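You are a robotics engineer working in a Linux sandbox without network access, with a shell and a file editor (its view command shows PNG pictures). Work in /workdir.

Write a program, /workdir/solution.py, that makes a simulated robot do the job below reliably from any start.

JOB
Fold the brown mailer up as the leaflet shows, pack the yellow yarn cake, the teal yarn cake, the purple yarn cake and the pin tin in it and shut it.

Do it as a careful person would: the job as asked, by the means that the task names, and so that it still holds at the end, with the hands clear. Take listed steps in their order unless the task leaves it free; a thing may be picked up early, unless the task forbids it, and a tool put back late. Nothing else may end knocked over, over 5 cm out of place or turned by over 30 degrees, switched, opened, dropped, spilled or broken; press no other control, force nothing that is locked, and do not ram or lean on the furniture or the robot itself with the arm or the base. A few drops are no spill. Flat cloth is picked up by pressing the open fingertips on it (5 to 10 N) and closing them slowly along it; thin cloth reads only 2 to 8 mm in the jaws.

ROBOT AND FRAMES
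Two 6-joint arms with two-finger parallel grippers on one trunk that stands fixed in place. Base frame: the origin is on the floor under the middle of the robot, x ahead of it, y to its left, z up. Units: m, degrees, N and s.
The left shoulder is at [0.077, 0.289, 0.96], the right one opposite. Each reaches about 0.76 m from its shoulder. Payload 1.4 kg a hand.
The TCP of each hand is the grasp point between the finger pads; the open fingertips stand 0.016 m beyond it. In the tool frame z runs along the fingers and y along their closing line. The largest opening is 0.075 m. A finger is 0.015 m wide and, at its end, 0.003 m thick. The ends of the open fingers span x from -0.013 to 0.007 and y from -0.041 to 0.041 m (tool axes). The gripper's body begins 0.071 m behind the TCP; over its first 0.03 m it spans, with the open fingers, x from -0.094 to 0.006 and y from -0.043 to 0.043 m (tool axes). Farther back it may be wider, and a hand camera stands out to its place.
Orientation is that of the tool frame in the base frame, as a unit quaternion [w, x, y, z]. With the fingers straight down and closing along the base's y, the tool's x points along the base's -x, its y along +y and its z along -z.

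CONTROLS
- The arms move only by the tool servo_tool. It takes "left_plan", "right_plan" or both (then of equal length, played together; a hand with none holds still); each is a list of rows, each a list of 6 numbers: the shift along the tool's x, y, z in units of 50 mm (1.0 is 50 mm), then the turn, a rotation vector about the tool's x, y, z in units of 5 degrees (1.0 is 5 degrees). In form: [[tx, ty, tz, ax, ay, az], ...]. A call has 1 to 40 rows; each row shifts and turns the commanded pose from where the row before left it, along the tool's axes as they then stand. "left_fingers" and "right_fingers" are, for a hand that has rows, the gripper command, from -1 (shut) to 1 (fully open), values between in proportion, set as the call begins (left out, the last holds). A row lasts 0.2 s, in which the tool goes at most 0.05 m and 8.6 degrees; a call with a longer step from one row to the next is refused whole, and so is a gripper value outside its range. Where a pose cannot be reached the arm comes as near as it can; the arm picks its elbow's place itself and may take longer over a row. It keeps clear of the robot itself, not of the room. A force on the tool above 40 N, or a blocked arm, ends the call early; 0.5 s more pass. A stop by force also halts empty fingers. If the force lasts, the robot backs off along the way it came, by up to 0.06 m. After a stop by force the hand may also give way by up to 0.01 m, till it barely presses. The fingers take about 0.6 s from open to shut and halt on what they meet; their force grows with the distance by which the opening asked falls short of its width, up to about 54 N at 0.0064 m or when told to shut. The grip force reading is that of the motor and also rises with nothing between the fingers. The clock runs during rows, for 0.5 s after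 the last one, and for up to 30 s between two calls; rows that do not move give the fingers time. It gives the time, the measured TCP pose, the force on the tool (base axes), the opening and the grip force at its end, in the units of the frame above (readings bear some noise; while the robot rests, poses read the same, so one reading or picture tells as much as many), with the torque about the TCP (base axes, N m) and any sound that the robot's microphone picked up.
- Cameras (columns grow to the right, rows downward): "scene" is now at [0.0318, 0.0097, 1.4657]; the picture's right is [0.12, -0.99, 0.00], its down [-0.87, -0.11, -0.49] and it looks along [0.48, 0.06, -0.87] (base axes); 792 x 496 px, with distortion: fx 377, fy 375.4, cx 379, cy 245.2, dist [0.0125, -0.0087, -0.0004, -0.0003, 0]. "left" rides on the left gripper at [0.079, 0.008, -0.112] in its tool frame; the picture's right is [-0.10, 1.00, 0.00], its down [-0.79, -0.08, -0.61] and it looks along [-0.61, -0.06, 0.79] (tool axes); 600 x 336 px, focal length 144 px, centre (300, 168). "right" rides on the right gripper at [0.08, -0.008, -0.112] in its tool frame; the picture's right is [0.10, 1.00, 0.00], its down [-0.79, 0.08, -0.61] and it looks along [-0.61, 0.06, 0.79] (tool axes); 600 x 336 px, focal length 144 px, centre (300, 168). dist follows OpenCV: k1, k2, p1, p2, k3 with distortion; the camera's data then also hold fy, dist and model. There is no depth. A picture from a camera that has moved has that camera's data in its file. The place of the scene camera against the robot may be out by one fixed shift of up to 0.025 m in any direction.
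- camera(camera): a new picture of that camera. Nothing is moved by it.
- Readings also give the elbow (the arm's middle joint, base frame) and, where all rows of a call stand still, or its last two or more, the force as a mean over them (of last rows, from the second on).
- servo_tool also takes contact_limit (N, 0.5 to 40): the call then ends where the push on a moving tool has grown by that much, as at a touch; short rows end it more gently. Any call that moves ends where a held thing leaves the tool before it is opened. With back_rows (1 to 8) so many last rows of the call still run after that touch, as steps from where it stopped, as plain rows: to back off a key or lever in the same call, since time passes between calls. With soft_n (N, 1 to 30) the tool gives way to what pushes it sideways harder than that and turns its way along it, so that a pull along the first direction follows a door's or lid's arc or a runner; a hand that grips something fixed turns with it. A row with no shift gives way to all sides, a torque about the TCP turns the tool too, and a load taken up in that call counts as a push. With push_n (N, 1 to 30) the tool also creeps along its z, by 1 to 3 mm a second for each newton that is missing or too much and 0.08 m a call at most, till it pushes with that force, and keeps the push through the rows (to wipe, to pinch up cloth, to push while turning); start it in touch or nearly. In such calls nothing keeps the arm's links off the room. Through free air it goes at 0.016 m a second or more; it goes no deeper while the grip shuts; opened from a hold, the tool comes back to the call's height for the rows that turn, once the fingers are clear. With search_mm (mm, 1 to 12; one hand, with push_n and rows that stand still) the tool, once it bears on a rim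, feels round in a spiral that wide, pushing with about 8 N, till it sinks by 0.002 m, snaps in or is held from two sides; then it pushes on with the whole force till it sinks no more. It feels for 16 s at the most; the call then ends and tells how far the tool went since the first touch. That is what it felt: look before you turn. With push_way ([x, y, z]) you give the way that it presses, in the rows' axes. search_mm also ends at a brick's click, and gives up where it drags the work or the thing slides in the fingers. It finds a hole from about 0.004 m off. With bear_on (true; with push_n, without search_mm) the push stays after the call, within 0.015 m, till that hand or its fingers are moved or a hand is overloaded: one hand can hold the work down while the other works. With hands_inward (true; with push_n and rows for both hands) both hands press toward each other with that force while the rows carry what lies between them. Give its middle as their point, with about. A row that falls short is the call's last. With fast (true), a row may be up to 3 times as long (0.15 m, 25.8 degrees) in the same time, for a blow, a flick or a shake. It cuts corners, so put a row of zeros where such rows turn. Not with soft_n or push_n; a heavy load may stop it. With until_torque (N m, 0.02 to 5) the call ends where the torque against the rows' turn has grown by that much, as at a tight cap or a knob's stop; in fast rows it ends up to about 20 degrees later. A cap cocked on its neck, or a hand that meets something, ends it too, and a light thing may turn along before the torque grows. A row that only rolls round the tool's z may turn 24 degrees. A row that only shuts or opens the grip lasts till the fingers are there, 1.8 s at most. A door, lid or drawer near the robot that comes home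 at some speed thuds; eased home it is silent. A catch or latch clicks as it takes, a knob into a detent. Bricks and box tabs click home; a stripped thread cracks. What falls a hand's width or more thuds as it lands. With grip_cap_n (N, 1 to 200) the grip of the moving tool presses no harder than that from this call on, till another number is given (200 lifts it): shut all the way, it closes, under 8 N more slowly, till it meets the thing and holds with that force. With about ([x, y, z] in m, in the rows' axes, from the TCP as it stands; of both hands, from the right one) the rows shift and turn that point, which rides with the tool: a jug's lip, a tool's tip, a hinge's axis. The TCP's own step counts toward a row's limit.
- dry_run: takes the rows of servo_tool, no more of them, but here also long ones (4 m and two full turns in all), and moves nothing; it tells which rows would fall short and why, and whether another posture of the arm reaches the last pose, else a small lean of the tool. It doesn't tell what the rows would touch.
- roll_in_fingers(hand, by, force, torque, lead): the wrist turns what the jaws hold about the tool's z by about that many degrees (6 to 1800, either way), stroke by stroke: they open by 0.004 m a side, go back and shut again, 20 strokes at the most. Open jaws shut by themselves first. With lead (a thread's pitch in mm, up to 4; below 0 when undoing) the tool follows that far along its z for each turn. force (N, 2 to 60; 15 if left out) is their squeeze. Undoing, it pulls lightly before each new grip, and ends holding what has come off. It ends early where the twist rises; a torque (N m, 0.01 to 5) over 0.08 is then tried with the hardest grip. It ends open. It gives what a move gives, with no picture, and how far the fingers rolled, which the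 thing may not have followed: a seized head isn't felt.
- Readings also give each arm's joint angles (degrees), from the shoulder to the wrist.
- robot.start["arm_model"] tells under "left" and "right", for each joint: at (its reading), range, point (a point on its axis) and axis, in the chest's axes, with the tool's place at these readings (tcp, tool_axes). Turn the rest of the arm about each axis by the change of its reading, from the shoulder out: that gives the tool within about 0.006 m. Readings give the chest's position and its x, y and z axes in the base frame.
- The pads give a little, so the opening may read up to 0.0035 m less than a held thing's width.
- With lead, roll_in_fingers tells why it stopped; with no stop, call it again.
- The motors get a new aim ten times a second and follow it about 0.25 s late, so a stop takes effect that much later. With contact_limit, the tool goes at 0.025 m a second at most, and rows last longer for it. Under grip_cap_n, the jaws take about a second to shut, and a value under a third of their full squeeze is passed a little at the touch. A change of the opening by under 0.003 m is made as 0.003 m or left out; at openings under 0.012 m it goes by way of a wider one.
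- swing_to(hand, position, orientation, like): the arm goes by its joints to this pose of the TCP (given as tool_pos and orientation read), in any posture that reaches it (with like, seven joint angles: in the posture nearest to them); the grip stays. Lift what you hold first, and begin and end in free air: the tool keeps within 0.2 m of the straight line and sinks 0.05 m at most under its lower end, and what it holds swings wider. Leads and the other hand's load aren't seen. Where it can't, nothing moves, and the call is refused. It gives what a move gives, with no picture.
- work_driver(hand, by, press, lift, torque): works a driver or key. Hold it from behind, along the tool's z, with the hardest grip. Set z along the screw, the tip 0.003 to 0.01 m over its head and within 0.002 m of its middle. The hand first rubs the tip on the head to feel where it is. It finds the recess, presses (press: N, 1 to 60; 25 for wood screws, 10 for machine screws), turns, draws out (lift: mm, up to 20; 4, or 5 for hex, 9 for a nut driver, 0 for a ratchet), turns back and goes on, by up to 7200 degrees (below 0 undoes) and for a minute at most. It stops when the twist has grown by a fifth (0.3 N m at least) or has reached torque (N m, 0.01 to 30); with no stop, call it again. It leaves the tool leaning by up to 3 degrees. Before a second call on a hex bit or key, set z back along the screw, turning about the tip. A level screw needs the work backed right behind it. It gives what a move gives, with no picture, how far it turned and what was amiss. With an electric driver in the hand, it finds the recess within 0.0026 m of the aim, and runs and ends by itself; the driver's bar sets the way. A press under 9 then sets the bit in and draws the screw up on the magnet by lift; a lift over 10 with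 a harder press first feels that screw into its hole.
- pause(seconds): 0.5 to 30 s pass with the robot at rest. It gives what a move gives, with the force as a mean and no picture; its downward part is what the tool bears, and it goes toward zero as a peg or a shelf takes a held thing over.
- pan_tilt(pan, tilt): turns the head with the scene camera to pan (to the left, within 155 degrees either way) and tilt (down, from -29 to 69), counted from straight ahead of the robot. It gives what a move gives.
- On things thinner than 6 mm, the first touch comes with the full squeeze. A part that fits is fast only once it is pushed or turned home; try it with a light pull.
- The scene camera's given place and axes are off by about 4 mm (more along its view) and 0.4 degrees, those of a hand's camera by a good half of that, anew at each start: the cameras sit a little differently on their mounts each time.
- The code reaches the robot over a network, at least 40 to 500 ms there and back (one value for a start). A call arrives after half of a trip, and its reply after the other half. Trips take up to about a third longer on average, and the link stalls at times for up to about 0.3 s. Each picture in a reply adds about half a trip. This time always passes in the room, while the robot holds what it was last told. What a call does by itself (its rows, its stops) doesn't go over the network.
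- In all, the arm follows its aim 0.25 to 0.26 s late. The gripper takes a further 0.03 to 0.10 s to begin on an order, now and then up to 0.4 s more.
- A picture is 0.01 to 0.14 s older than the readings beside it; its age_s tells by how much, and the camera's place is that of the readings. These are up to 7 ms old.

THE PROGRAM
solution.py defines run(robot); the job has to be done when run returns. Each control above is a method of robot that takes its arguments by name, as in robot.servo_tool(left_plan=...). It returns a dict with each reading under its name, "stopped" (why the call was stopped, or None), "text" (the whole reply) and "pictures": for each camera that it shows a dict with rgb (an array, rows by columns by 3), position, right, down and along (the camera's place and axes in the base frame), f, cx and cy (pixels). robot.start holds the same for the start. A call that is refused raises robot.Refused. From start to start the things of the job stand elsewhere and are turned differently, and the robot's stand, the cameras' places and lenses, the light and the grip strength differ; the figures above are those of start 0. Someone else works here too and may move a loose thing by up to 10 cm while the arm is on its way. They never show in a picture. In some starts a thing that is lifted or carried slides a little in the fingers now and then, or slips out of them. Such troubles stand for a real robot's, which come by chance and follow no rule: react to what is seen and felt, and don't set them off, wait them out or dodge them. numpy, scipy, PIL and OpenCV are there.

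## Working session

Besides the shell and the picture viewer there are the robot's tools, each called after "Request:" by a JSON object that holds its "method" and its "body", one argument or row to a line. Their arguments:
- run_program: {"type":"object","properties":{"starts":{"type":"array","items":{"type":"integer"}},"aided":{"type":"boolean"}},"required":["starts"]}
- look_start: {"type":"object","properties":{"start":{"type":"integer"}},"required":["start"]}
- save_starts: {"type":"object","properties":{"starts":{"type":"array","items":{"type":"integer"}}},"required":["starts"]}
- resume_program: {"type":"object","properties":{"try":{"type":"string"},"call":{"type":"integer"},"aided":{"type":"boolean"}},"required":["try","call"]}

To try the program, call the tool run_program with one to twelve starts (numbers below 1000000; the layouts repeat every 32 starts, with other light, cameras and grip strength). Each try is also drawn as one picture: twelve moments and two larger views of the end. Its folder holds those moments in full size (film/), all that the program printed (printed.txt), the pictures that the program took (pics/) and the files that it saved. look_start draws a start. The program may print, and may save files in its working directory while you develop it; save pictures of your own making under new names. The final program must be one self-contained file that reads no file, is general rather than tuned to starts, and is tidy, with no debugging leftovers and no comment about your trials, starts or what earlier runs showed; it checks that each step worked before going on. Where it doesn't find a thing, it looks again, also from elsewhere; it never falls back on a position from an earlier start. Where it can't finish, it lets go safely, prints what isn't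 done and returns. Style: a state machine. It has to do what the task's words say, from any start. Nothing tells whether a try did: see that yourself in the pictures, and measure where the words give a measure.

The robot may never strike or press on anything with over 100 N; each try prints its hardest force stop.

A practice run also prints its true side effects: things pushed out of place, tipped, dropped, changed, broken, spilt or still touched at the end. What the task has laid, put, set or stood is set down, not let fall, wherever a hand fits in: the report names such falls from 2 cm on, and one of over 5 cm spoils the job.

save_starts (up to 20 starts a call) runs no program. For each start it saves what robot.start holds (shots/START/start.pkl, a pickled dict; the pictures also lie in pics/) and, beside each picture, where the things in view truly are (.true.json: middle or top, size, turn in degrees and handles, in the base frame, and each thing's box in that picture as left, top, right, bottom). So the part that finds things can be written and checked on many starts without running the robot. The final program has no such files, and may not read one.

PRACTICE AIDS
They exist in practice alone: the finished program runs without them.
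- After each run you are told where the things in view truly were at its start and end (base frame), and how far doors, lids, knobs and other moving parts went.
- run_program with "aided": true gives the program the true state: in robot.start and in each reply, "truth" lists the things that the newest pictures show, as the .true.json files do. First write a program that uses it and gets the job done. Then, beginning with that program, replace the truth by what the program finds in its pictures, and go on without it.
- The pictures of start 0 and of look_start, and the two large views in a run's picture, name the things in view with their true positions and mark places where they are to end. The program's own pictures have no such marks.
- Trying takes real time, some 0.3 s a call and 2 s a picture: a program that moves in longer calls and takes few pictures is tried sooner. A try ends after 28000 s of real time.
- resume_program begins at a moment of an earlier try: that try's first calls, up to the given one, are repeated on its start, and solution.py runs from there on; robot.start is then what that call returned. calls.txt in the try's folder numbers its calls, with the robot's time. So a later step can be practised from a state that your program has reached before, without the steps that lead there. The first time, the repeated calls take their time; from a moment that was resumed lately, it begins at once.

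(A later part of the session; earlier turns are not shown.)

View /workdir/dev/m.png

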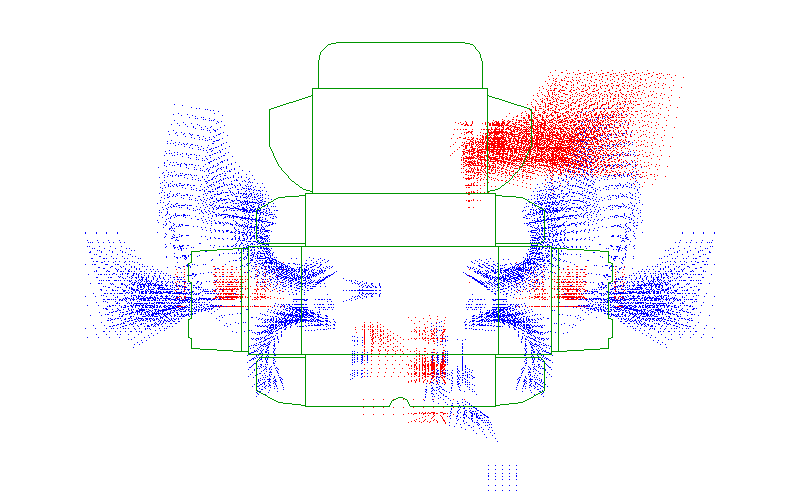

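```bash
cd /workdir; ls; wc -l src/*.py dev/*.py; cat src/a_base.py
```

```text
dev
old
pics
runs
shots
solution.py
src
start0
   176 src/a_base.py
   255 src/b_vision.py
   153 src/b_worlds.py
   192 src/c_motion.py
    95 src/d_hands.py
    58 src/d_looks.py
    45 src/e_table.py
   294 src/f_fold.py
    37 src/g_pack.py
    90 src/h_lid.py
    88 dev/ck.py
    93 dev/dv.py
    15 dev/geo.py
     9 dev/k0.py
    15 dev/k1.py
    15 dev/k2.py
   108 dev/lib.py
   141 dev/model.py
    22 dev/mont.py
    17 dev/ov.py
    29 dev/rec.py
    18 dev/rect.py
    17 dev/surv.py
    15 dev/t1.py
    23 dev/t2.py
    21 dev/t3.py
    40 dev/t4.py
    14 dev/t5.py
    43 dev/t6.py
    12 dev/t7.py
  2150 total
"""Fold the brown mailer as its leaflet shows, pack three yarn cakes and the pin tin, shut it.

Lengths are in millimetres and angles in degrees unless a name says otherwise.  The box frame
has its origin on the table under the middle of the mailer's floor, x towards the lid, y to the left.
"""
import re

import cv2
import numpy as np
from scipy.spatial.transform import Rotation

HANDS = ("left", "right")
SIDE = {"left": 1, "right": -1}
OTHER = {"left": "right", "right": "left"}
RAD = np.pi / 180
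UP = np.array([0.0, 0.0, 1.0])
DOWN = np.diag([-1.0, 1.0, -1.0])


class Failure(Exception):
    """A step did not work and could not be made good."""


# ---------------------------------------------------------------- geometry

def vec(*values):
    return np.array(values, float)


def unit(v):
    return np.asarray(v, float) / np.linalg.norm(v)


def turn(rotvec):
    """Rotation matrix of a rotation vector in degrees."""
    return cv2.Rodrigues(np.asarray(rotvec, float) * RAD)[0]


def rotvec(matrix):
    return Rotation.from_matrix(matrix).as_rotvec() / RAD


def rx(angle):
    return turn((angle, 0, 0))


def ry(angle):
    return turn((0, angle, 0))


def rz(angle):
    return turn((0, 0, angle))


def wrap(angle):
    return (angle + 180) % 360 - 180


def blend(a, b, share):
    """The pose that lies this share of the way from pose a to pose b."""
    return a[0] + (b[0] - a[0]) * share, a[1] @ turn(rotvec(a[1].T @ b[1]) * share)


# ---------------------------------------------------------------- arm kinematics

JOINT_POINTS = vec((60, 300, 960), (80, 300, 960), (80, 300, 1224), (325, 300, 1284),
                   (399, 300, 1323.5), (434.3, 300, 1284), (565.3, 300, 1240))
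JOINT_ZERO = vec(0, 0, 90, 0, 90, 0)
JOINT_LOW = vec(-145, -85, 30, -84, 8, -114)
JOINT_HIGH = vec(170, 115, 172, 84, 172, 114)
JOINT_AXES = {s: vec((0, 0, -s), (0, 1, 0), (0, 1, 0), (0, 1, 0), (0, 0, s), (-s, 0, 0)) for s in (1, -1)}
LINK_WAYS = np.array([unit(JOINT_POINTS[j + 1] - JOINT_POINTS[j]) for j in (1, 2, 3)])
EXACT_ARM = np.zeros(15)
TIP = vec(0, 0, 16)  # the end of the shut fingers in the tool frame


def chain(hand, joints, errors=EXACT_ARM):
    """Tool place, tool axes, joint places and joint axes.

    errors holds the joints' offsets (6), the mount's shift and turn (6) and the links' stretch (3).
    """
    points = JOINT_POINTS.copy()
    points[2:5] += np.cumsum(LINK_WAYS * errors[12:15, None], axis=0)
    points[5:] += points[4] - JOINT_POINTS[4]
    points[:, 1] *= SIDE[hand]
    axes = JOINT_AXES[SIDE[hand]]
    angles = joints + errors[:6] - JOINT_ZERO
    frame = turn(errors[9:12])
    shift = points[0] - frame @ points[0] + errors[6:9]
    places, ways = np.empty((6, 3)), np.empty((6, 3))
    for j in range(6):
        places[j], ways[j] = frame @ points[j] + shift, frame @ axes[j]
        frame = frame @ turn(axes[j] * angles[j])
        shift = places[j] - frame @ points[j]
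    return frame @ points[6] + shift, frame @ vec((0, 0, 1), (0, 1, 0), (-1, 0, 0)), places, ways


def jacobian(point, places, ways):
    """Shift (mm) and turn (degrees) of a point on the tool for a degree of each joint."""
    return np.vstack([np.cross(ways, point - places).T * RAD, ways.T])


def solve_arm(hand, pose, seed=None, errors=EXACT_ARM):
    """Joint angles for a pose of the fingertips, and by how much they miss it (the place counts most)."""
    place, axes = pose
    if seed is None:
        bearing = np.arctan2(SIDE[hand] * place[1] - 300, place[0] - 60) / RAD
        seed = vec(-bearing, 45, 90, 45, 90, 0)
    joints, weight = seed.copy(), vec(1, 1, 1, 0.7, 0.7, 0.7)
    for _ in range(40):
        at, frame, places, ways = chain(hand, joints, errors)
        at = at + frame @ TIP
        miss = np.r_[place - at, rotvec(axes @ frame.T)] * weight
        slope = jacobian(at, places, ways) * weight[:, None]
        pull = slope.T @ miss
        slope[:, ((joints <= JOINT_LOW) & (pull < 0)) | ((joints >= JOINT_HIGH) & (pull > 0))] = 0
        step = np.linalg.solve(slope.T @ slope + 0.002 * np.eye(6), slope.T @ miss)
        if np.abs(step).max() < 0.003:
            break
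        joints = np.clip(joints + step * min(1, 20 / np.abs(step).max()), JOINT_LOW, JOINT_HIGH)
    return joints, np.linalg.norm(miss)


# ---------------------------------------------------------------- the mailer

CARD = 3.0


def build_panels():
    """Each panel of the flat blank: its parent, its crease (point and axis) and its outline."""
    def whole(half):
        return half + [(x, -y) for x, y in half[::-1]]

    table = {
        "floor": (None, (0, 0), (0, 1), whole([(-54, 98.2), (54, 98.2)])),
        "front": ("floor", (-54, 0), (0, 1),
                  whole([(-97.5, 2), (-100, 7.5), (-106.5, 10.5), (-106.5, 95), (-54, 95)])),
        "back": ("floor", (54, 0), (0, -1), whole([(54, 95), (107, 95)])),
        "lid": ("back", (107, 0), (0, -1), whole([(107, 87.2), (211.5, 87.2)])),
        "tuck": ("lid", (211.5, 0), (0, -1), whole([(211.5, 82), (238, 82), (248, 79.3), (255.3, 72), (258, 62)])),
    }
    ear = [(57, 95), (57, 140), (61, 144), (90, 144), (102.5, 122), (105, 95)]
    tabbed = [(51.5, 158.1), (48.5, 208.5), (38, 208.5), (37, 212), (19, 212), (18, 208.5)]
    wing = [(109, 87.2), (111, 97), (120, 109), (135, 122), (155, 131), (191, 131), (205, 87.2)]
    for hand, s in SIDE.items():
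        for name, parent, crease, outline in (
                ("outer", "floor", 98.2, [(-54, 98.2), (-54, 151.3), (54, 151.3), (54, 98.2)]),
                ("rim", hand + " outer", 151.3, [(-51.5, 151.3), (-51.5, 158.1), (51.5, 158.1), (51.5, 151.3)]),
                ("inner", hand + " rim", 158.1, tabbed + [(-x, y) for x, y in tabbed[::-1]]),
                ("front ear", "front", 95, [(-x, y) for x, y in ear]),
                ("back ear", "back", 95, ear),
                ("wing", "lid", 87.2, wing)):
            table[f"{hand} {name}"] = (parent, (0, s * crease), (s, 0), [(x, s * y) for x, y in outline])
    return {name: (parent, vec(*point, CARD / 2), vec(*axis, 0), vec(*outline))
            for name, (parent, point, axis, outline) in table.items()}


PANELS = build_panels()
CREASES = [name for name in PANELS if name != "floor"]


def panel_frames(angles):
    """For each panel, the turn and shift that take it from the flat blank to its folded place."""
    frames = {"floor": (np.eye(3), np.zeros(3))}
    for name in CREASES:
        parent, point, axis, _ = PANELS[name]
        frame, shift = frames[parent]
        fold = frame @ turn(axis * angles.get(name, 0))
        frames[name] = fold, shift + frame @ point - fold @ point
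    return frames


def on_panel(angles, name, x, y, z=CARD / 2):
    """Where a point of the flat blank lies in the box frame when the creases stand at these angles."""
    frame, shift = panel_frames(angles)[name]
    return frame @ vec(x, y, z) + shift
```

```bash
cd /workdir; cat src/b_vision.py src/b_worlds.py
```

```text
# ---------------------------------------------------------------- pictures

class View:
    """A picture with its camera's lens, and the camera's place as the robot reads it."""

    def __init__(self, name, data):
        self.name = name
        self.rgb = np.asarray(data["rgb"], np.float32)
        self.height, self.width = self.rgb.shape[:2]
        self.focal = vec(data["f"], data.get("fy", data["f"]))
        self.centre = vec(data["cx"], data["cy"])
        self.dist = np.array(data.get("dist", np.zeros(5)), float)
        left, _, right = np.linalg.svd(np.array([data["right"], data["down"], data["along"]]).T)
        self.read_pose = np.array(data["position"]) * 1000, left @ right

    def project(self, points, pose):
        local = (points - pose[0]) @ pose[1]
        depth = np.maximum(local[..., 2], 1.0)
        x, y = local[..., 0] / depth, local[..., 1] / depth
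        if self.dist.any():
            k1, k2, p1, p2, k3 = self.dist
            r2 = np.minimum(x * x + y * y, 2.5)
            gain = 1 + r2 * (k1 + r2 * (k2 + r2 * k3))
            x, y = (x * gain + 2 * p1 * x * y + p2 * (r2 + 2 * x * x),
                    y * gain + p1 * (r2 + 2 * y * y) + 2 * p2 * x * y)
        return np.stack([x, y], -1) * self.focal + self.centre

    def inside(self, pixels, margin=4):
        return np.all((pixels > margin) & (pixels < vec(self.width, self.height) - 1 - margin), axis=-1)


def sample(image, pixels):
    """The image's values at these (fractional) pixels."""
    flat = pixels.reshape(-1, 2).astype(np.float32)
    grid = np.concatenate([flat, np.zeros((256 - len(flat) % 256, 2), np.float32)]).reshape(-1, 256, 2)
    values = cv2.remap(image, grid[..., 0], grid[..., 1], cv2.INTER_LINEAR, borderMode=cv2.BORDER_REPLICATE)
    return values.reshape(-1, *image.shape[2:])[:len(flat)].reshape(*pixels.shape[:-1], *image.shape[2:])


def warmth(rgb):
    return np.log((rgb[..., 0] + 4) / (rgb[..., 2] + 4))


def edge_samples(spacing=5.0):
    """Points along the panels' edges, in pairs (lower and upper face), with panel numbers and directions."""
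    panel, points, ways = [], [], []
    for number, (_, _, _, outline) in enumerate(PANELS.values()):
        for a, b in zip(outline, np.roll(outline, -1, 0)):
            length = np.linalg.norm(b - a)
            count = round(length / spacing) if length > 7 else 0
            for i in range(count):
                for z in (0, CARD):
                    panel.append(number)
                    points.append((*(a + (b - a) * (i + 0.5) / count), z))
                    ways.append((*(b - a) / length, 0))
    return np.array(panel), np.array(points), np.array(ways)


EDGE_PANEL, EDGE_POINTS, EDGE_WAYS = edge_samples()


def folded(frames, panel, points):
    turns = np.array([frames[name][0] for name in PANELS])
    shifts = np.array([frames[name][1] for name in PANELS])
    return np.einsum("nij,nj->ni", turns[panel], points) + shifts[panel]


def clip_near(points, pose, near=10.0):
    """The part of a polygon that lies in front of the camera."""
    depth = (points - pose[0]) @ pose[1][:, 2] - near
    if depth.min() >= 0:
        return points
    kept = []
    for a, b, da, db in zip(points, np.roll(points, -1, 0), depth, np.roll(depth, -1)):
        if da >= 0:
            kept.append(a)
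        if (da >= 0) != (db >= 0):
            kept.append(a + (b - a) * da / (da - db))
    return np.array(kept)


def draw_mailer(view, pose, frames, zoom):
    mask = np.zeros((view.height * zoom, view.width * zoom), np.uint8)
    for name, (frame, shift) in frames.items():
        outline = PANELS[name][3]
        low, high = (np.c_[outline, np.full(len(outline), z)] @ frame.T + shift for z in (0, CARD))
        sides = [np.array([low[i - 1], low[i], high[i], high[i - 1]]) for i in range(len(outline))]
        for face in [low, high] + sides:
            face = clip_near(face, pose)
            if len(face):
                pixels = (view.project(face, pose) + 0.5) * zoom - 0.5
                cv2.fillPoly(mask, [np.round(pixels * 8).astype(np.int32)], 1, shift=3)
    return mask


def silhouette(view, pose, frames, zoom=3):
    """Numbers of the edge samples on the mailer's outline in this view, their pixels and outward normals."""
    mask = draw_mailer(view, pose, frames, zoom)
    points = folded(frames, EDGE_PANEL, EDGE_POINTS)
    pixels = view.project(points, pose)
    along = view.project(folded(frames, EDGE_PANEL, EDGE_POINTS + 0.1 * EDGE_WAYS), pose) - pixels
    normals = along[:, ::-1] * (1, -1) / (np.linalg.norm(along, axis=1)[:, None] + 1e-12)

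    def covered(reach):
        return sample(mask, (pixels + reach * normals + 0.5) * zoom - 0.5) > 0

    ahead, behind = (~(covered(0.8 * s) | covered(1.5 * s) | covered(3 * s)) & covered(-2 * s) for s in (1, -1))
    normals[behind] *= -1
    keep = (ahead | behind) & view.inside(pixels) & ((points - pose[0]) @ pose[1][:, 2] > 20)
    both = keep[::2] & keep[1::2]
    upper_out = np.sum((pixels[1::2] - pixels[::2]) * normals[::2], axis=1) > 0
    keep[::2] &= ~(both & upper_out)
    keep[1::2] &= ~(both & ~upper_out)
    return np.nonzero(keep)[0], pixels[keep], normals[keep]


def find_edges(view, pixels, normals, reach):
    """How far along each normal, within its reach, brown card gives way to a paler ground, and where it does so at all."""
    steps = np.arange(-np.ceil(reach.max()) - 3, np.ceil(reach.max()) + 3.01, 0.5)
    line = pixels[:, None] + steps[None, :, None] * normals[:, None]
    across = (normals[:, ::-1] * (-1, 1))[:, None]
    colour = sum(sample(view.rgb, line + k * across) for k in (-1, 0, 1)) / 3
    inner = (colour[:, :-12] + colour[:, 1:-11] + colour[:, 2:-10]) / 3
    outer = (colour[:, 12:] + colour[:, 11:-1] + colour[:, 10:-2]) / 3
    steps, blue = steps[6:-6], colour[..., 2]
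    likely = (warmth(inner) - warmth(outer) > 0.2) & (outer[..., 2] > 1.15 * inner[..., 2]) & (inner.sum(-1) > 60)
    rise = (blue[:, 7:-5] + blue[:, 8:-4] - blue[:, 5:-7] - blue[:, 4:-8]) / (outer[..., 2] + 1)
    away = np.abs(steps) / reach[:, None]
    score = np.where(likely & (away <= 1), rise, 0) * np.exp(-0.5 * away ** 2)
    best, rows = score.argmax(1), np.arange(len(pixels))
    found = (score[rows, best] > 0.15) & (best > 0) & (best < len(steps) - 1)
    best = np.clip(best, 1, len(steps) - 2)
    a, b, c = rise[rows, best - 1], rise[rows, best], rise[rows, best + 1]
    return steps[best] + 0.5 * np.clip(0.5 * (a - c) / np.minimum(a - 2 * b + c, -1e-6), -1, 1), found


# ---------------------------------------------------------------- what the robot believes

def state_layout():
    """Where each unknown sits in the state vector, and its spread at the outset."""
    arm = [1.2, 1.2, 1.2, 2.5, 1.8, 2.0] + [10, 6, 5] + [0.8] * 3 + [1.8] * 3
    lens = [2.2] * 3 + [0.3] * 3
    blocks = [("left", arm), ("right", arm), ("left camera", lens), ("right camera", lens),
              ("scene camera", [13] * 3 + [0.4] * 3), ("box", [100, 100, 30]), ("table", [1]),
              ("creases", [0.01] * len(CREASES)), ("jitter", [0.5] * 3 + [0.1] * 3)]
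    where, spread = {}, []
    for name, values in blocks:
        where[name] = np.arange(len(spread), len(spread) + len(values))
        spread += values
    return where, np.array(spread, float)


WHERE, SPREAD = state_layout()


class Belief:
    """A Kalman filter over the arms' and cameras' errors, the mailer's place and its creases' angles."""

    def __init__(self):
        self.state = np.zeros(len(SPREAD))
        self.state[WHERE["table"]] = 720
        self.cover = np.diag(SPREAD ** 2)

    def __getitem__(self, name):
        return self.state[WHERE[name]]

    def reset(self, index, value, spread):
        self.cover[index, :] = self.cover[:, index] = 0
        self.cover[index, index] = np.square(spread)
        self.state[index] = value

    def loosen(self, name, spread):
        self.cover[WHERE[name], WHERE[name]] += np.square(spread)

    def copy(self):
        other = Belief()
        other.state, other.cover = self.state.copy(), self.cover.copy()
        return other

    def expect(self, angles, spread):
        for name, angle in angles.items():
            self.reset(WHERE["creases"][CREASES.index(name)], angle, spread)

    def angles(self, state=None):
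        return dict(zip(CREASES, (self.state if state is None else state)[WHERE["creases"]]))

    def box(self, state=None):
        state = self.state if state is None else state
        x, y, yaw = state[WHERE["box"]]
        return vec(x, y, state[WHERE["table"]][0]), rz(yaw)

    def camera(self, view, state=None):
        """The camera's true pose in the base frame."""
        state = self.state if state is None else state
        lens = state[WHERE[view.name + " camera"]]
        place, axes = view.read_pose
        if view.name in HANDS:
            read_place, read_axes = view.read_tool
            at, frame = chain(view.name, view.joints, state[WHERE[view.name]])[:2]
            place = at + frame @ (read_axes.T @ (place - read_place) + lens[:3])
            axes = frame @ turn(lens[3:]) @ read_axes.T @ axes
        else:
            place, axes = place + lens[:3], turn(lens[3:]) @ axes
        jitter = state[WHERE["jitter"]]
        return place + jitter[:3], turn(jitter[3:]) @ axes

    def camera_on_box(self, view, state=None):
        (place, axes), (origin, frame) = self.camera(view, state), self.box(state)
        return frame.T @ (place - origin), frame.T @ axes

    def pixels(self, view, index, state):
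        points = folded(panel_frames(self.angles(state)), EDGE_PANEL[index], EDGE_POINTS[index])
        return view.project(points, self.camera_on_box(view, state))

    def involved(self, view):
        names = [view.name + " camera", "box", "table", "creases", "jitter"] + [view.name] * (view.name in HANDS)
        return np.concatenate([WHERE[name] for name in names])

    def slopes(self, view, index, normals, state):
        """How far each of these edge samples moves along its normal for a step of each unknown (pixels)."""
        pixels, slope = self.pixels(view, index, state), np.zeros((len(index), len(state)))
        for i in self.involved(view):
            moved = self.pixels(view, index, state + 0.01 * np.eye(len(state))[i]) - pixels
            slope[:, i] = np.sum(moved * normals, axis=1) / 0.01
        return slope

    def outline(self, view, state):
        return silhouette(view, self.camera_on_box(view, state), panel_frames(self.angles(state)))

    def update(self, view, noise=0.6):
        """Fit the mailer's outline in the view; gives the share of the outline that was found."""
        self.reset(WHERE["jitter"], 0, SPREAD[WHERE["jitter"]] * (1 if view.name in HANDS else 0.1))
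        state, certainty = self.state.copy(), np.linalg.inv(self.cover)
        for width in (1, 0.75, 0.5, 0.25, 0, 0):
            index, pixels, normals = self.outline(view, state)
            if len(index) < 10:
                return 0.0
            slope = self.slopes(view, index, normals, state)
            reach = 2.5 * np.clip(1.6 * np.sqrt(np.sum(slope @ self.cover * slope, axis=1)), 3.2, 12) ** width
            offsets, found = find_edges(view, pixels, normals, reach)
            if found.sum() < 10:
                return 0.0
            index, targets, normals = index[found], (pixels + offsets[:, None] * normals)[found], normals[found]
            miss, slope, scale = -offsets[found], slope[found], reach[found] / 4
            for _ in range(4):
                weight = 1 / (1 + (miss / scale) ** 2) / np.maximum(noise, scale) ** 2
                total = (slope.T * weight) @ slope + certainty
                state = state - np.linalg.solve(total, slope.T @ (weight * miss) + certainty @ (state - self.state))
                miss = np.sum((self.pixels(view, index, state) - targets) * normals, axis=1)
        share = np.sum(np.abs(miss) < 1.2) / len(found)
        if share > 0.25:
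            self.state, self.cover = state, np.linalg.inv(total)
        return share


# ---------------------------------------------------------------- finding things

RADIUS = 21.0
THINGS = {  # height, and hue against the table's: log(red / green), log(green / blue)
    "pin tin": (20, (0.03, 0.08)),
    "purple yarn cake": (28, (0.66, -0.73)),
    "yellow yarn cake": (28, (0.25, 1.42)),
    "teal yarn cake": (28, (-1.1, -0.07)),
}
BROWN = (0.16, 0.24)


class Plan:
    """A view flattened onto a level plane (rows along x, columns along y), its colours set against the table's."""

    def __init__(self, view, pose, height, centre, half, cell):
        xs, ys = (middle + np.arange(-span, span + 0.1, cell) for middle, span in zip(centre, half))
        self.cell = cell
        self.points = np.stack(np.meshgrid(xs, ys, [height], indexing="ij"), -1)[:, :, 0]
        self.pixels = view.project(self.points, pose)
        self.seen = view.inside(self.pixels, 1) & ((self.points - pose[0]) @ pose[1][:, 2] > 20)
        shade = np.log((sample(view.rgb, self.pixels) + 4) / (table_colour(view, pose, height) + 4))
        self.hue, self.light = shade[..., :2] - shade[..., 1:], shade[..., 1]

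    def like(self, hue, tolerance, darkest=-9):
        return self.seen & (np.linalg.norm(self.hue - hue, axis=-1) < tolerance) & (self.light > darkest)

    def brown(self):
        return self.like(BROWN, 0.12, -1.3)

    def bare(self):
        return self.like((0, 0), 0.07, -0.8)

    def cells(self, places):
        """Column and row of these places."""
        return (np.asarray(places)[..., :2] - self.points[0, 0, :2])[..., ::-1] / self.cell


def table_colour(view, pose, height):
    """The table is the commonest pale thing within the arms' reach."""
    points = np.stack(np.meshgrid(np.arange(250, 650, 8), np.arange(-350, 450, 8), [height]), -1).reshape(-1, 3)
    pixels = view.project(points, pose)
    keep = view.inside(pixels) & ((points - pose[0]) @ pose[1][:, 2] > 20)
    colours = sample(view.rgb, pixels[keep]) if keep.sum() > 200 else view.rgb.reshape(-1, 3)
    low, high = np.percentile(colours[:, 2], (60, 85))
    return np.median(colours[(colours[:, 2] >= low) & (colours[:, 2] <= high)], axis=0)


def match_mailer(view, belief, centre, half, yaws):
    """The place and yaw at which the mailer, folded as it is believed to be, best covers what is brown."""
    pose, size = belief.camera(view), 380
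    plan = Plan(view, pose, belief["table"][0], centre, np.add(half, size), 4)
    evidence = plan.brown().astype(np.float32) - plan.bare()
    pose = belief.camera_on_box(view)
    model = Plan(view, pose, 0, (0, 0), (size, size), 4)
    outline = sample(draw_mailer(view, pose, panel_frames(belief.angles()), 1), model.pixels) * model.seen
    pattern = (2.0 * outline - cv2.dilate(outline, np.ones((11, 11)))).astype(np.float32)
    best = []
    for yaw in yaws:
        turned = cv2.warpAffine(pattern, cv2.getRotationMatrix2D((size / 4, size / 4), yaw, 1), pattern.shape)
        _, score, _, (column, row) = cv2.minMaxLoc(cv2.matchTemplate(evidence, turned, cv2.TM_CCORR))
        best.append((score, *plan.points[row + size // 4, column + size // 4, :2], yaw))
    return vec(*max(best)[1:])


def centroid(points):
    """The middle and the area of the convex hull of these pixels."""
    moments = cv2.moments(cv2.convexHull(points.astype(np.float32)))
    area = max(moments["m00"], 1e-6)
    return vec(moments["m10"], moments["m01"]) / area, area


def find_yarn(view, pose, table, name, centre, half):
    """Where a yarn cake stands: its blob of colour is matched with the outline of a cylinder."""
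    height, hue = THINGS[name]
    plan = Plan(view, pose, table + height / 2, centre, half, 2)
    mask = cv2.medianBlur(plan.like(hue, 0.5 * np.linalg.norm(hue)).astype(np.uint8), 3)
    count, labels, stats, _ = cv2.connectedComponentsWithStats(cv2.dilate(mask, np.ones((3, 3))))
    if count < 2:
        return None
    blob = (labels == 1 + stats[1:, cv2.CC_STAT_AREA].argmax()) & (mask > 0)
    middle, area = centroid(plan.points[blob][:, :2])
    around = np.array([(*rz(angle)[:2, 0] * (RADIUS - 1), z) for angle in range(0, 360, 15) for z in (2, height - 1)])
    foot = vec(*middle, table)
    for _ in range(3):
        rays = foot + around - pose[0]
        modelled, full = centroid((pose[0] + rays * (table + height / 2 - pose[0][2]) / rays[:, 2:])[:, :2])
        foot[:2] += middle - modelled
    return foot if 0.6 < area / full < 1.6 else None


def find_tin(view, pose, table, name, centre, half):
    """Where the tin stands: its lid is a pale disc with dark lettering and a darker ring all round it."""
    height, hue = THINGS[name]
    cell = 2 if half[0] > 150 else 1
    plan = Plan(view, pose, table + height, centre, half, cell)
    light = cv2.GaussianBlur(plan.light, (0, 0), 1.5 / cell)

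    def ring(image, radius):
        return np.array([np.roll(image, np.round(rz(angle)[:2, 0] * radius / cell).astype(int), (0, 1))
                         for angle in np.arange(0, 360, 22.5)])

    lid, steps = ring(light, 16), np.minimum(ring(light, 17) - ring(light, 24), 0.4)
    pale = ring(plan.like(hue, 0.1, -0.8), 16).mean(0) > 0.8
    lettered = np.median(lid, axis=0) - cv2.blur(light, (14 // cell + 1,) * 2) > 0.02
    clear = ring(plan.bare() | plan.brown(), 40).mean(0) > 0.4
    score = np.where(pale & lettered & clear, np.percentile(steps, 20, axis=0) + steps.mean(0), 0) / 2
    near = np.linalg.norm(plan.points - plan.points.reshape(-1, 3)[score.argmax()], axis=-1) < 6
    weight = np.maximum(score - 0.8 * score.max(), 0) * near
    if score.max() < 0.09:
        return None
    return vec(*np.average(plan.points[near][:, :2], axis=0, weights=weight[near]), table)


def find_thing(view, belief, name, centre=(450, 0), half=(300, 600)):
    finder = find_tin if name == "pin tin" else find_yarn
    return finder(view, belief.camera(view), belief["table"][0], name, centre[:2], half)


def find_table(view, belief):
    """How far the table reaches towards the robot (x) and to the right (y); beyond lies a darker, grained floor."""
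    plan = Plan(view, belief.camera(view), belief["table"][0], (400, -50), (260, 550), 2)
    grain = cv2.blur(np.abs(plan.light - cv2.blur(plan.light, (5, 5))), (5, 5))
    top = (plan.bare() & (grain < 0.02)).astype(float) - (~plan.brown() & ((grain > 0.03) | (plan.light < -1)))
    xs, ys = plan.points[:, 0, 0], plan.points[0, :, 1]

    def edge(profile, places):
        rise = np.convolve(profile, np.r_[np.ones(12), -np.ones(12)], "valid")
        return places[rise.argmax() + 12]

    front = edge(top[xs < 400][:, np.abs(ys - 100) < 350].mean(1), xs)
    return front, edge(top[(xs > front) & (xs < front + 120)][:, ys < -200].mean(0), ys)


def find_leaflet(view, belief):
    """The near right corner of the leaflet's stand and its yaw, from the large brown drawing in that corner."""
    plan = Plan(view, belief.camera(view), belief["table"][0], (680, 250), (220, 350), 2)
    mailer = draw_mailer(view, belief.camera_on_box(view), panel_frames(belief.angles()), 1)
    mask = plan.like((0.22, 0.32), 0.22, -1.8) & (sample(cv2.dilate(mailer, np.ones((7, 7))), plan.pixels) == 0)
    count, labels, stats, _ = cv2.connectedComponentsWithStats(cv2.medianBlur(mask.astype(np.uint8), 5))
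    wide = [i for i in range(1, count) if stats[i, cv2.CC_STAT_AREA] * plan.cell ** 2 > 7500]
    if not wide:
        return None
    drawing = min((plan.points[labels == i] for i in wide), key=lambda points: points[:, 0].mean())
    yaws = np.arange(-25, 30, 0.5)
    depths = [drawing @ rz(yaw)[:, 0] for yaw in yaws]
    yaw = yaws[np.argmax([np.sum(np.clip(np.percentile(depth, 0.3) + 6 - depth, 0, 6)) for depth in depths])]
    local = drawing @ rz(yaw)
    near = np.percentile(local[:, 0], 0.3)
    right = np.percentile(local[local[:, 0] < near + 20, 1], 1)
    return rz(yaw) @ vec(near - 17, right - 22, belief["table"][0]), yaw
```

```bash
cd /workdir; cat src/c_motion.py src/d_hands.py src/d_looks.py
```

```text
# ---------------------------------------------------------------- moving the arms

FRICTION = vec(0.42, 0.22, 0.3, 0.72, 0.7, 0.77)       # how far each joint rests behind its command when idle
GEAR_LOSS = 0.15                                       # and how much farther for each degree of strain
WEIGHT = vec(0, 36, 26, 4.3, 4.3, 0)                   # what each joint carries (N)
SAG = vec(0, 0.014, 0.055, 0.05, 0.14, 0)              # the share of it that the motors do not make up for
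MOST_STRAIN, MOST_LAG = 15.0, 100.0                    # an arm that lags much more counts as blocked
BACKLASH = vec(0.2, 0.06, 0.02, 0.07, 0.1, 0.06)       # how far each link rests behind its motor
STIFFNESS = vec(80, 80, 80, 10, 10, 10) * 1000 * RAD   # N mm for a degree


def matrix_of(quaternion):
    return Rotation.from_quat(np.roll(quaternion, -1)).as_matrix()


def wrench(push=()):
    return np.r_[push, np.zeros(6)][:6]


def friction(hand, joints, strain):
    """For each joint, the dead band about its command and the sag under the arm's weight (degrees)."""
    _, frame, places, ways = chain(hand, joints)
    levers = jacobian(places[5] + 50 * frame[:, 2], places, ways)[2] / RAD
    levers[1] = 0.6 * levers[1] + 0.4 * jacobian((places[2] + places[3]) / 2, places, ways)[2, 1] / RAD
    carried = WEIGHT * levers / STIFFNESS
    return FRICTION + GEAR_LOSS * np.abs(carried + strain), SAG * carried


class Rig:
    """The robot, driven in true coordinates: it makes up for the arms' errors and their joints' friction."""

    def __init__(self, robot):
        self.robot = robot
        self.belief = Belief()
        self.reading = robot.start
        self.clicks = 0
        self.head = None
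        self.creased = False
        self.carried = None
        self.command = {hand: self.read_joints(hand) for hand in HANDS}
        self.exact = dict.fromkeys(HANDS, False)
        self.way = {hand: np.zeros(6) for hand in HANDS}
        self.strain = {hand: np.zeros(6) for hand in HANDS}
        self.goal = {hand: None for hand in HANDS}
        self.push = {hand: np.zeros(6) for hand in HANDS}

    def read_tool(self, hand):
        return np.array(self.reading[hand + "_tool_pos"]) * 1000, matrix_of(self.reading[hand + "_orientation"])

    def read_joints(self, hand):
        """The joint readings, sharpened with the finer reading of the tool's place."""
        joints = np.delete(np.array(self.reading[hand + "_joint angles"], float), 2)
        at, _, places, ways = chain(hand, joints)
        slope = jacobian(at, places, ways)[:3]
        return joints + slope.T @ np.linalg.solve(slope @ slope.T + 8 * np.eye(3), self.read_tool(hand)[0] - at)

    def joints(self, hand):
        return self.read_joints(hand) - BACKLASH * self.way[hand]

    def tip(self, hand):
        """The true pose of the point midway between the fingers' ends."""
        place, axes = chain(hand, self.joints(hand), self.belief[hand])[:2]
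        return place + axes @ TIP, axes

    def width(self, hand):
        return self.reading[hand + "_width"] * 1000

    def solve(self, hand, pose, seed=None):
        return solve_arm(hand, pose, seed, self.belief[hand])

    def view(self, name):
        view = View(name, self.robot.camera(camera=name)["pictures"][name])
        if name in HANDS:
            view.read_tool, view.joints = self.read_tool(name), self.joints(name)
        return view

    def fill(self, commands):
        """The commands with further rows put in wherever a step would be too long."""
        rows = {hand: [self.command[hand]] for hand in commands}
        for targets in zip(*commands.values()):
            steps = [(chain(hand, rows[hand][-1]), chain(hand, target)) for hand, target in zip(commands, targets)]
            parts = int(np.ceil(max(max(np.linalg.norm(b[0] - a[0]) / 42, np.linalg.norm(rotvec(a[1].T @ b[1])) / 7.6, 1)
                                    for a, b in steps)))
            for hand, target in zip(commands, targets):
                rows[hand] += list(np.linspace(rows[hand][-1], target, parts + 1)[1:])
        return rows

    def send(self, commands, openings=None, **options):
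        """Play rows of commanded joint angles, as many for each hand.

        A stop sets both arms' commands back to where the arms are.  Unless a thing is being carried, the
        stop that reports a thing leaving the fingers is only card giving way, and the rows go on.
        """
        options.update({hand + "_fingers": float(np.clip(width / 37.5 - 1, -1, 1))
                        for hand, width in (openings or {}).items()})
        for _ in range(12):
            rows = self.fill(commands)
            for hand in rows:
                poses = [chain(hand, joints)[:2] for joints in rows[hand][:41]]
                options[hand + "_plan"] = [np.r_[a[1].T @ (b[0] - a[0]) / 50, rotvec(a[1].T @ b[1]) / 5].tolist()
                                           for a, b in zip(poses, poses[1:])]
            self.reading = self.robot.servo_tool(**options)
            self.clicks += self.reading["text"].count("click")
            stop, played = self.reading["stopped"], len(poses) - 1
            holding = {hand: self.command[hand] for hand in HANDS if stop and hand not in rows and self.push[hand].any()}
            self.command.update({hand: rows[hand][played] for hand in rows})
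            for hand in HANDS if stop else rows if "out of reach" in self.reading["text"] else ():
                self.command[hand], self.exact[hand] = self.read_joints(hand), False
            if stop and (self.carried or "left the tool" not in stop):
                raise Failure(stop)
            if stop:
                played = int(re.search(r"row (\d+)|$", stop)[1] or played) - 1
            commands = {hand: rows[hand][played + 1:] for hand in rows}
            count = len(next(iter(commands.values())))
            if not count:
                return
            commands.update({hand: [command] * count for hand, command in holding.items()})
        raise Failure("the arms were stopped again and again")

    def swing(self, hand, pose):
        """Go by the joints to a pose in free air, after which the arm's command is known exactly."""
        joints = solve_arm(hand, pose)[0]
        self.reading = self.robot.swing_to(hand=hand, position=((pose[0] - pose[1] @ TIP) / 1000).tolist(),
                                           orientation=np.roll(Rotation.from_matrix(pose[1]).as_quat(), 1).tolist())
        self.command[hand], self.exact[hand] = joints, True
        self.way[hand] = np.clip((joints - self.read_joints(hand)) / FRICTION, -1, 1)
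        self.goal[hand], self.push[hand], self.strain[hand] = None, np.zeros(6), np.zeros(6)

    def lead(self, hand, aims):
        """Commands under which the joints, for all their friction, follow the aims and push as asked."""
        now, way, before, rows = self.joints(hand), self.way[hand], self.strain[hand], []
        for *pose, push in aims:
            joints, miss = self.solve(hand, pose, now)
            if miss > 7:
                raise Failure(f"the {hand} hand cannot reach {np.round(pose[0])}")
            _, _, places, ways = chain(hand, joints)
            slope = jacobian(pose[0], places, ways)
            strain = slope.T @ (push / vec(RAD, RAD, RAD, 1, 1, 1)) / STIFFNESS
            strain /= max(1, np.abs(strain).max() / MOST_STRAIN, np.linalg.norm(slope[:3] @ strain) / MOST_LAG)
            way = np.clip(way + (joints - now + strain - before) / 0.2, -1, 1)
            band, sag = friction(hand, joints, strain)
            rows.append(joints + (BACKLASH + band) * way + sag + strain)
            now, before = joints, strain
        self.way[hand], self.strain[hand] = way, before
        return rows

    def move(self, paths, openings=None, step=12.0, hold=2, least=1, **options):
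        """Take the fingertips through aims (as many for each hand), at most step mm to a row.

        An aim is a place, tool axes and, if the hand is to push there, a force or a wrench.
        """
        aims = {}
        for hand, path in paths.items():
            aims[hand] = [(*(self.goal[hand] or self.tip(hand)), self.push[hand])]
            aims[hand] += [(*aim[:2], wrench(*aim[2:])) for aim in (path if isinstance(path, list) else [path])]
        rows = {hand: [] for hand in aims}
        for pairs in zip(*(zip(path, path[1:]) for path in aims.values())):
            parts = int(np.ceil(max(max(np.linalg.norm(b[0] - a[0]) / step, least,
                                        np.linalg.norm(rotvec(a[1].T @ b[1])) / min(7, step / 2.5)) for a, b in pairs)))
            for hand, (a, b) in zip(aims, pairs):
                rows[hand] += [(*blend(a, b, k), a[2] + (b[2] - a[2]) * k) for k in np.arange(1, parts + 1) / parts]
        commands = {hand: self.lead(hand, rows[hand]) for hand in aims}
        for hand in aims:
            commands[hand] += commands[hand][-1:] * hold
            self.goal[hand], self.push[hand] = rows[hand][-1][:2], rows[hand][-1][2]
        self.send(commands, openings, **options)

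    def miss(self, hand):
        """From the fingertips to their goal."""
        return self.goal[hand][0] - self.tip(hand)[0]

    def settle(self, hands, tolerance=1.0, tries=4):
        """Nudge the joints until the fingertips are on their goals."""
        for _ in range(tries):
            commands = {}
            for hand in hands:
                place, axes = self.tip(hand)
                miss = np.r_[self.goal[hand][0] - place, rotvec(self.goal[hand][1] @ axes.T)]
                if np.linalg.norm(miss[:3]) < tolerance:
                    continue
                slope = jacobian(place, *chain(hand, self.joints(hand))[2:]) * vec(1, 1, 1, .3, .3, .3)[:, None]
                miss[3:] *= 0.3
                step = np.linalg.solve(slope.T @ slope + 0.02 * np.eye(6), slope.T @ miss)
                way = np.clip(self.way[hand] + step / 0.1, -1, 1)
                band = friction(hand, self.joints(hand), self.strain[hand])[0]
                command = self.command[hand] + step + (band + BACKLASH) * (way - self.way[hand]) * 0.9
                commands[hand], self.way[hand] = [command] * 2, way
            if not commands:
                return
            self.send(commands)


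# ---------------------------------------------------------------- ways of using the hands

def stance(hand, lean=0, toward=0, heading=0):
    """Tool axes in the box frame.

    The hand leans towards the robot (toward = 0) or its own side (90).  The fingers close from left
    to right (heading = 0) or from front to back (90, their broad side turned to the other hand).
    """
    mirror = np.diag([1.0, -SIDE[hand], 1.0])
    return mirror @ rz(toward) @ ry(-lean) @ rz(heading - toward) @ mirror @ DOWN


def sided(hand, x, y, z):
    """A point or direction, its y counted towards the hand's own side."""
    return vec(x, SIDE[hand] * y, z)


def above(pose, height):
    return pose[0] + UP * height, pose[1]


def touching(point, normal, axes, opening=0, finger=None):
    """The pose in which a fingertip just touches a surface at this point.

    Of open fingers it is the one that lies in the direction given as finger.
    """
    x, y, _ = axes.T @ normal
    if finger is None:
        return point + normal * (6.5 * abs(x) + 3 * abs(y)), axes
    closing = axes[:, 1] * np.sign(axes[:, 1] @ finger)
    return point + normal * (6.5 * abs(x) + 1.5 * abs(y)) - closing * (opening / 2 + 1.5), axes


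def placed(rig, aims):
    """Aims in the box frame, turned into the base frame."""
    origin, frame = rig.belief.box()
    return [(origin + frame @ place, frame @ axes, (wrench(*push).reshape(2, 3) @ frame.T).ravel())
            for place, axes, *push in (aims if isinstance(aims, list) else [aims])]


def work(rig, hand, aims, opening=None, **options):
    """Move one hand through aims given in the box frame."""
    rig.move({hand: placed(rig, aims)}, None if opening is None else {hand: opening}, **options)


def reaches(rig, hand, poses):
    """Whether the hand gets to all these poses without stretching or folding its arm to the utmost."""
    return all(miss < 1 and 42 < joints[2] < 165 for joints, miss in (rig.solve(hand, pose) for pose in poses))


def parking(hand):
    return sided(hand, 270, 400, 950), DOWN


def park(rig, *hands):
    """Take the hands aside, out of the head camera's way."""
    rig.move({hand: parking(hand) for hand in hands}, step=40, hold=0)
    for hand in hands:
        if not rig.exact[hand]:
            rig.swing(hand, parking(hand))


def lift_off(rig, hand, distance=70):
    """Take the push off and draw the fingers back the way they point."""
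    place, axes = rig.goal[hand]
    rig.move({hand: [(place, axes), (place + UP * 8, axes), (place + unit(UP - axes[:, 2]) * distance, axes)]},
             step=15, least=2, hold=0)


def let_go(rig, hand, opening=30):
    """Take the push off, open the fingers, draw them back and park the hand."""
    rig.move({hand: rig.tip(hand)}, least=3, hold=1)
    rig.move({hand: rig.goal[hand]}, {hand: opening}, hold=3, grip_cap_n=200)
    lift_off(rig, hand)
    park(rig, hand)


def hold_down(rig, hand, x, y, axes):
    """Pin the card to the table with the shut fingertips."""
    pose = touching(sided(hand, x, y, CARD), UP, axes)
    work(rig, hand, above(pose, 25), 0, step=30)
    work(rig, hand, above(pose, 1), step=8, hold=1)
    work(rig, hand, (*pose, -18 * UP), least=4)


def pinch(rig, hand, approach, grip, opening, force, thickness=CARD):
    """Lower the open fingers astride a wall and shut them on it."""
    work(rig, hand, approach, opening, step=30)
    work(rig, hand, grip, step=10)
    rig.settle([hand], 1.2, 3)
    work(rig, hand, grip, 0, hold=7, grip_cap_n=force)
    if not thickness / 2 < rig.width(hand) < thickness + 5:
        raise Failure(f"the {hand} hand did not get hold of the card")


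# ---------------------------------------------------------------- looking

GAZES = [((20, 110, 110), rz(-30)), ((70, 40, 60), ry(-25) @ rz(-70)), ((-20, 30, 55), rx(-30) @ rz(-90)),
         ((30, 140, 55), rx(-30)), ((60, 20, 55), rx(-25) @ ry(-20) @ rz(20)), ((-20, 60, 60), ry(15) @ rz(-20))]
HEAD_POSES = ((0, 62), (0, 50), (-22, 62), (22, 62))


def glances(rig):
    """Pictures of the head camera from one pose of the head after another; the first is its usual one."""
    for pan, tilt in HEAD_POSES:
        if rig.head != (pan, tilt):
            rig.reading, rig.head = rig.robot.pan_tilt(pan=pan, tilt=tilt), (pan, tilt)
        yield rig.view("scene")


def look(rig, *guesses, spread=10):
    """Find the mailer anew, since it may have been moved; each guess holds angles that creases may now have."""
    for view in glances(rig):
        trials = []
        for guess in guesses or ({},):
            trials.append(rig.belief.copy())
            trials[-1].loosen("box", (3, 3, 1))
            trials[-1].loosen("creases", 1.5 * rig.creased)
            trials[-1].expect(guess, spread)
        *place, yaw = rig.belief["box"]
        match = match_mailer(view, trials[0], place, (140, 140), yaw + np.arange(-32, 33, 4))
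        if np.any(np.abs(match - rig.belief["box"]) > (9, 9, 5)):
            for trial in trials[:]:
                trials.append(trial.copy())
                trials[-1].reset(WHERE["box"], match, (8, 8, 3))
        shares = [trial.update(view) for trial in trials]
        if max(shares) > 0.4:
            rig.belief = trials[np.argmax(shares)]
            return rig.belief.angles()
    raise Failure("the mailer is not to be seen")


def calibrate(rig, hand):
    """Look at the flat blank in several postures of the arm, which shows the arm's errors."""
    origin, frame = rig.belief.box()
    anchor, mirror = origin + frame @ vec(50, 0, 0) - vec(50, 0, 0), np.diag([1.0, SIDE[hand], 1.0])
    anchor[0] = np.clip(anchor[0], 330, 400)
    for _ in range(20):
        poses = [(anchor + mirror @ place, mirror @ axes @ mirror @ DOWN) for place, axes in GAZES]
        if reaches(rig, hand, poses):
            break
        anchor += sided(hand, -3, 15, 0)
    fitted = 0
    for pose in poses:
        rig.move({hand: pose}, {hand: 0}, step=30, hold=3)
        view, trial = rig.view(hand), rig.belief.copy()
        if trial.update(view) > 0.45:
            rig.belief, fitted = trial, fitted + 1
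    park(rig, hand)
    if fitted < 4:
        raise Failure(f"the {hand} hand's camera did not make out the blank")
```

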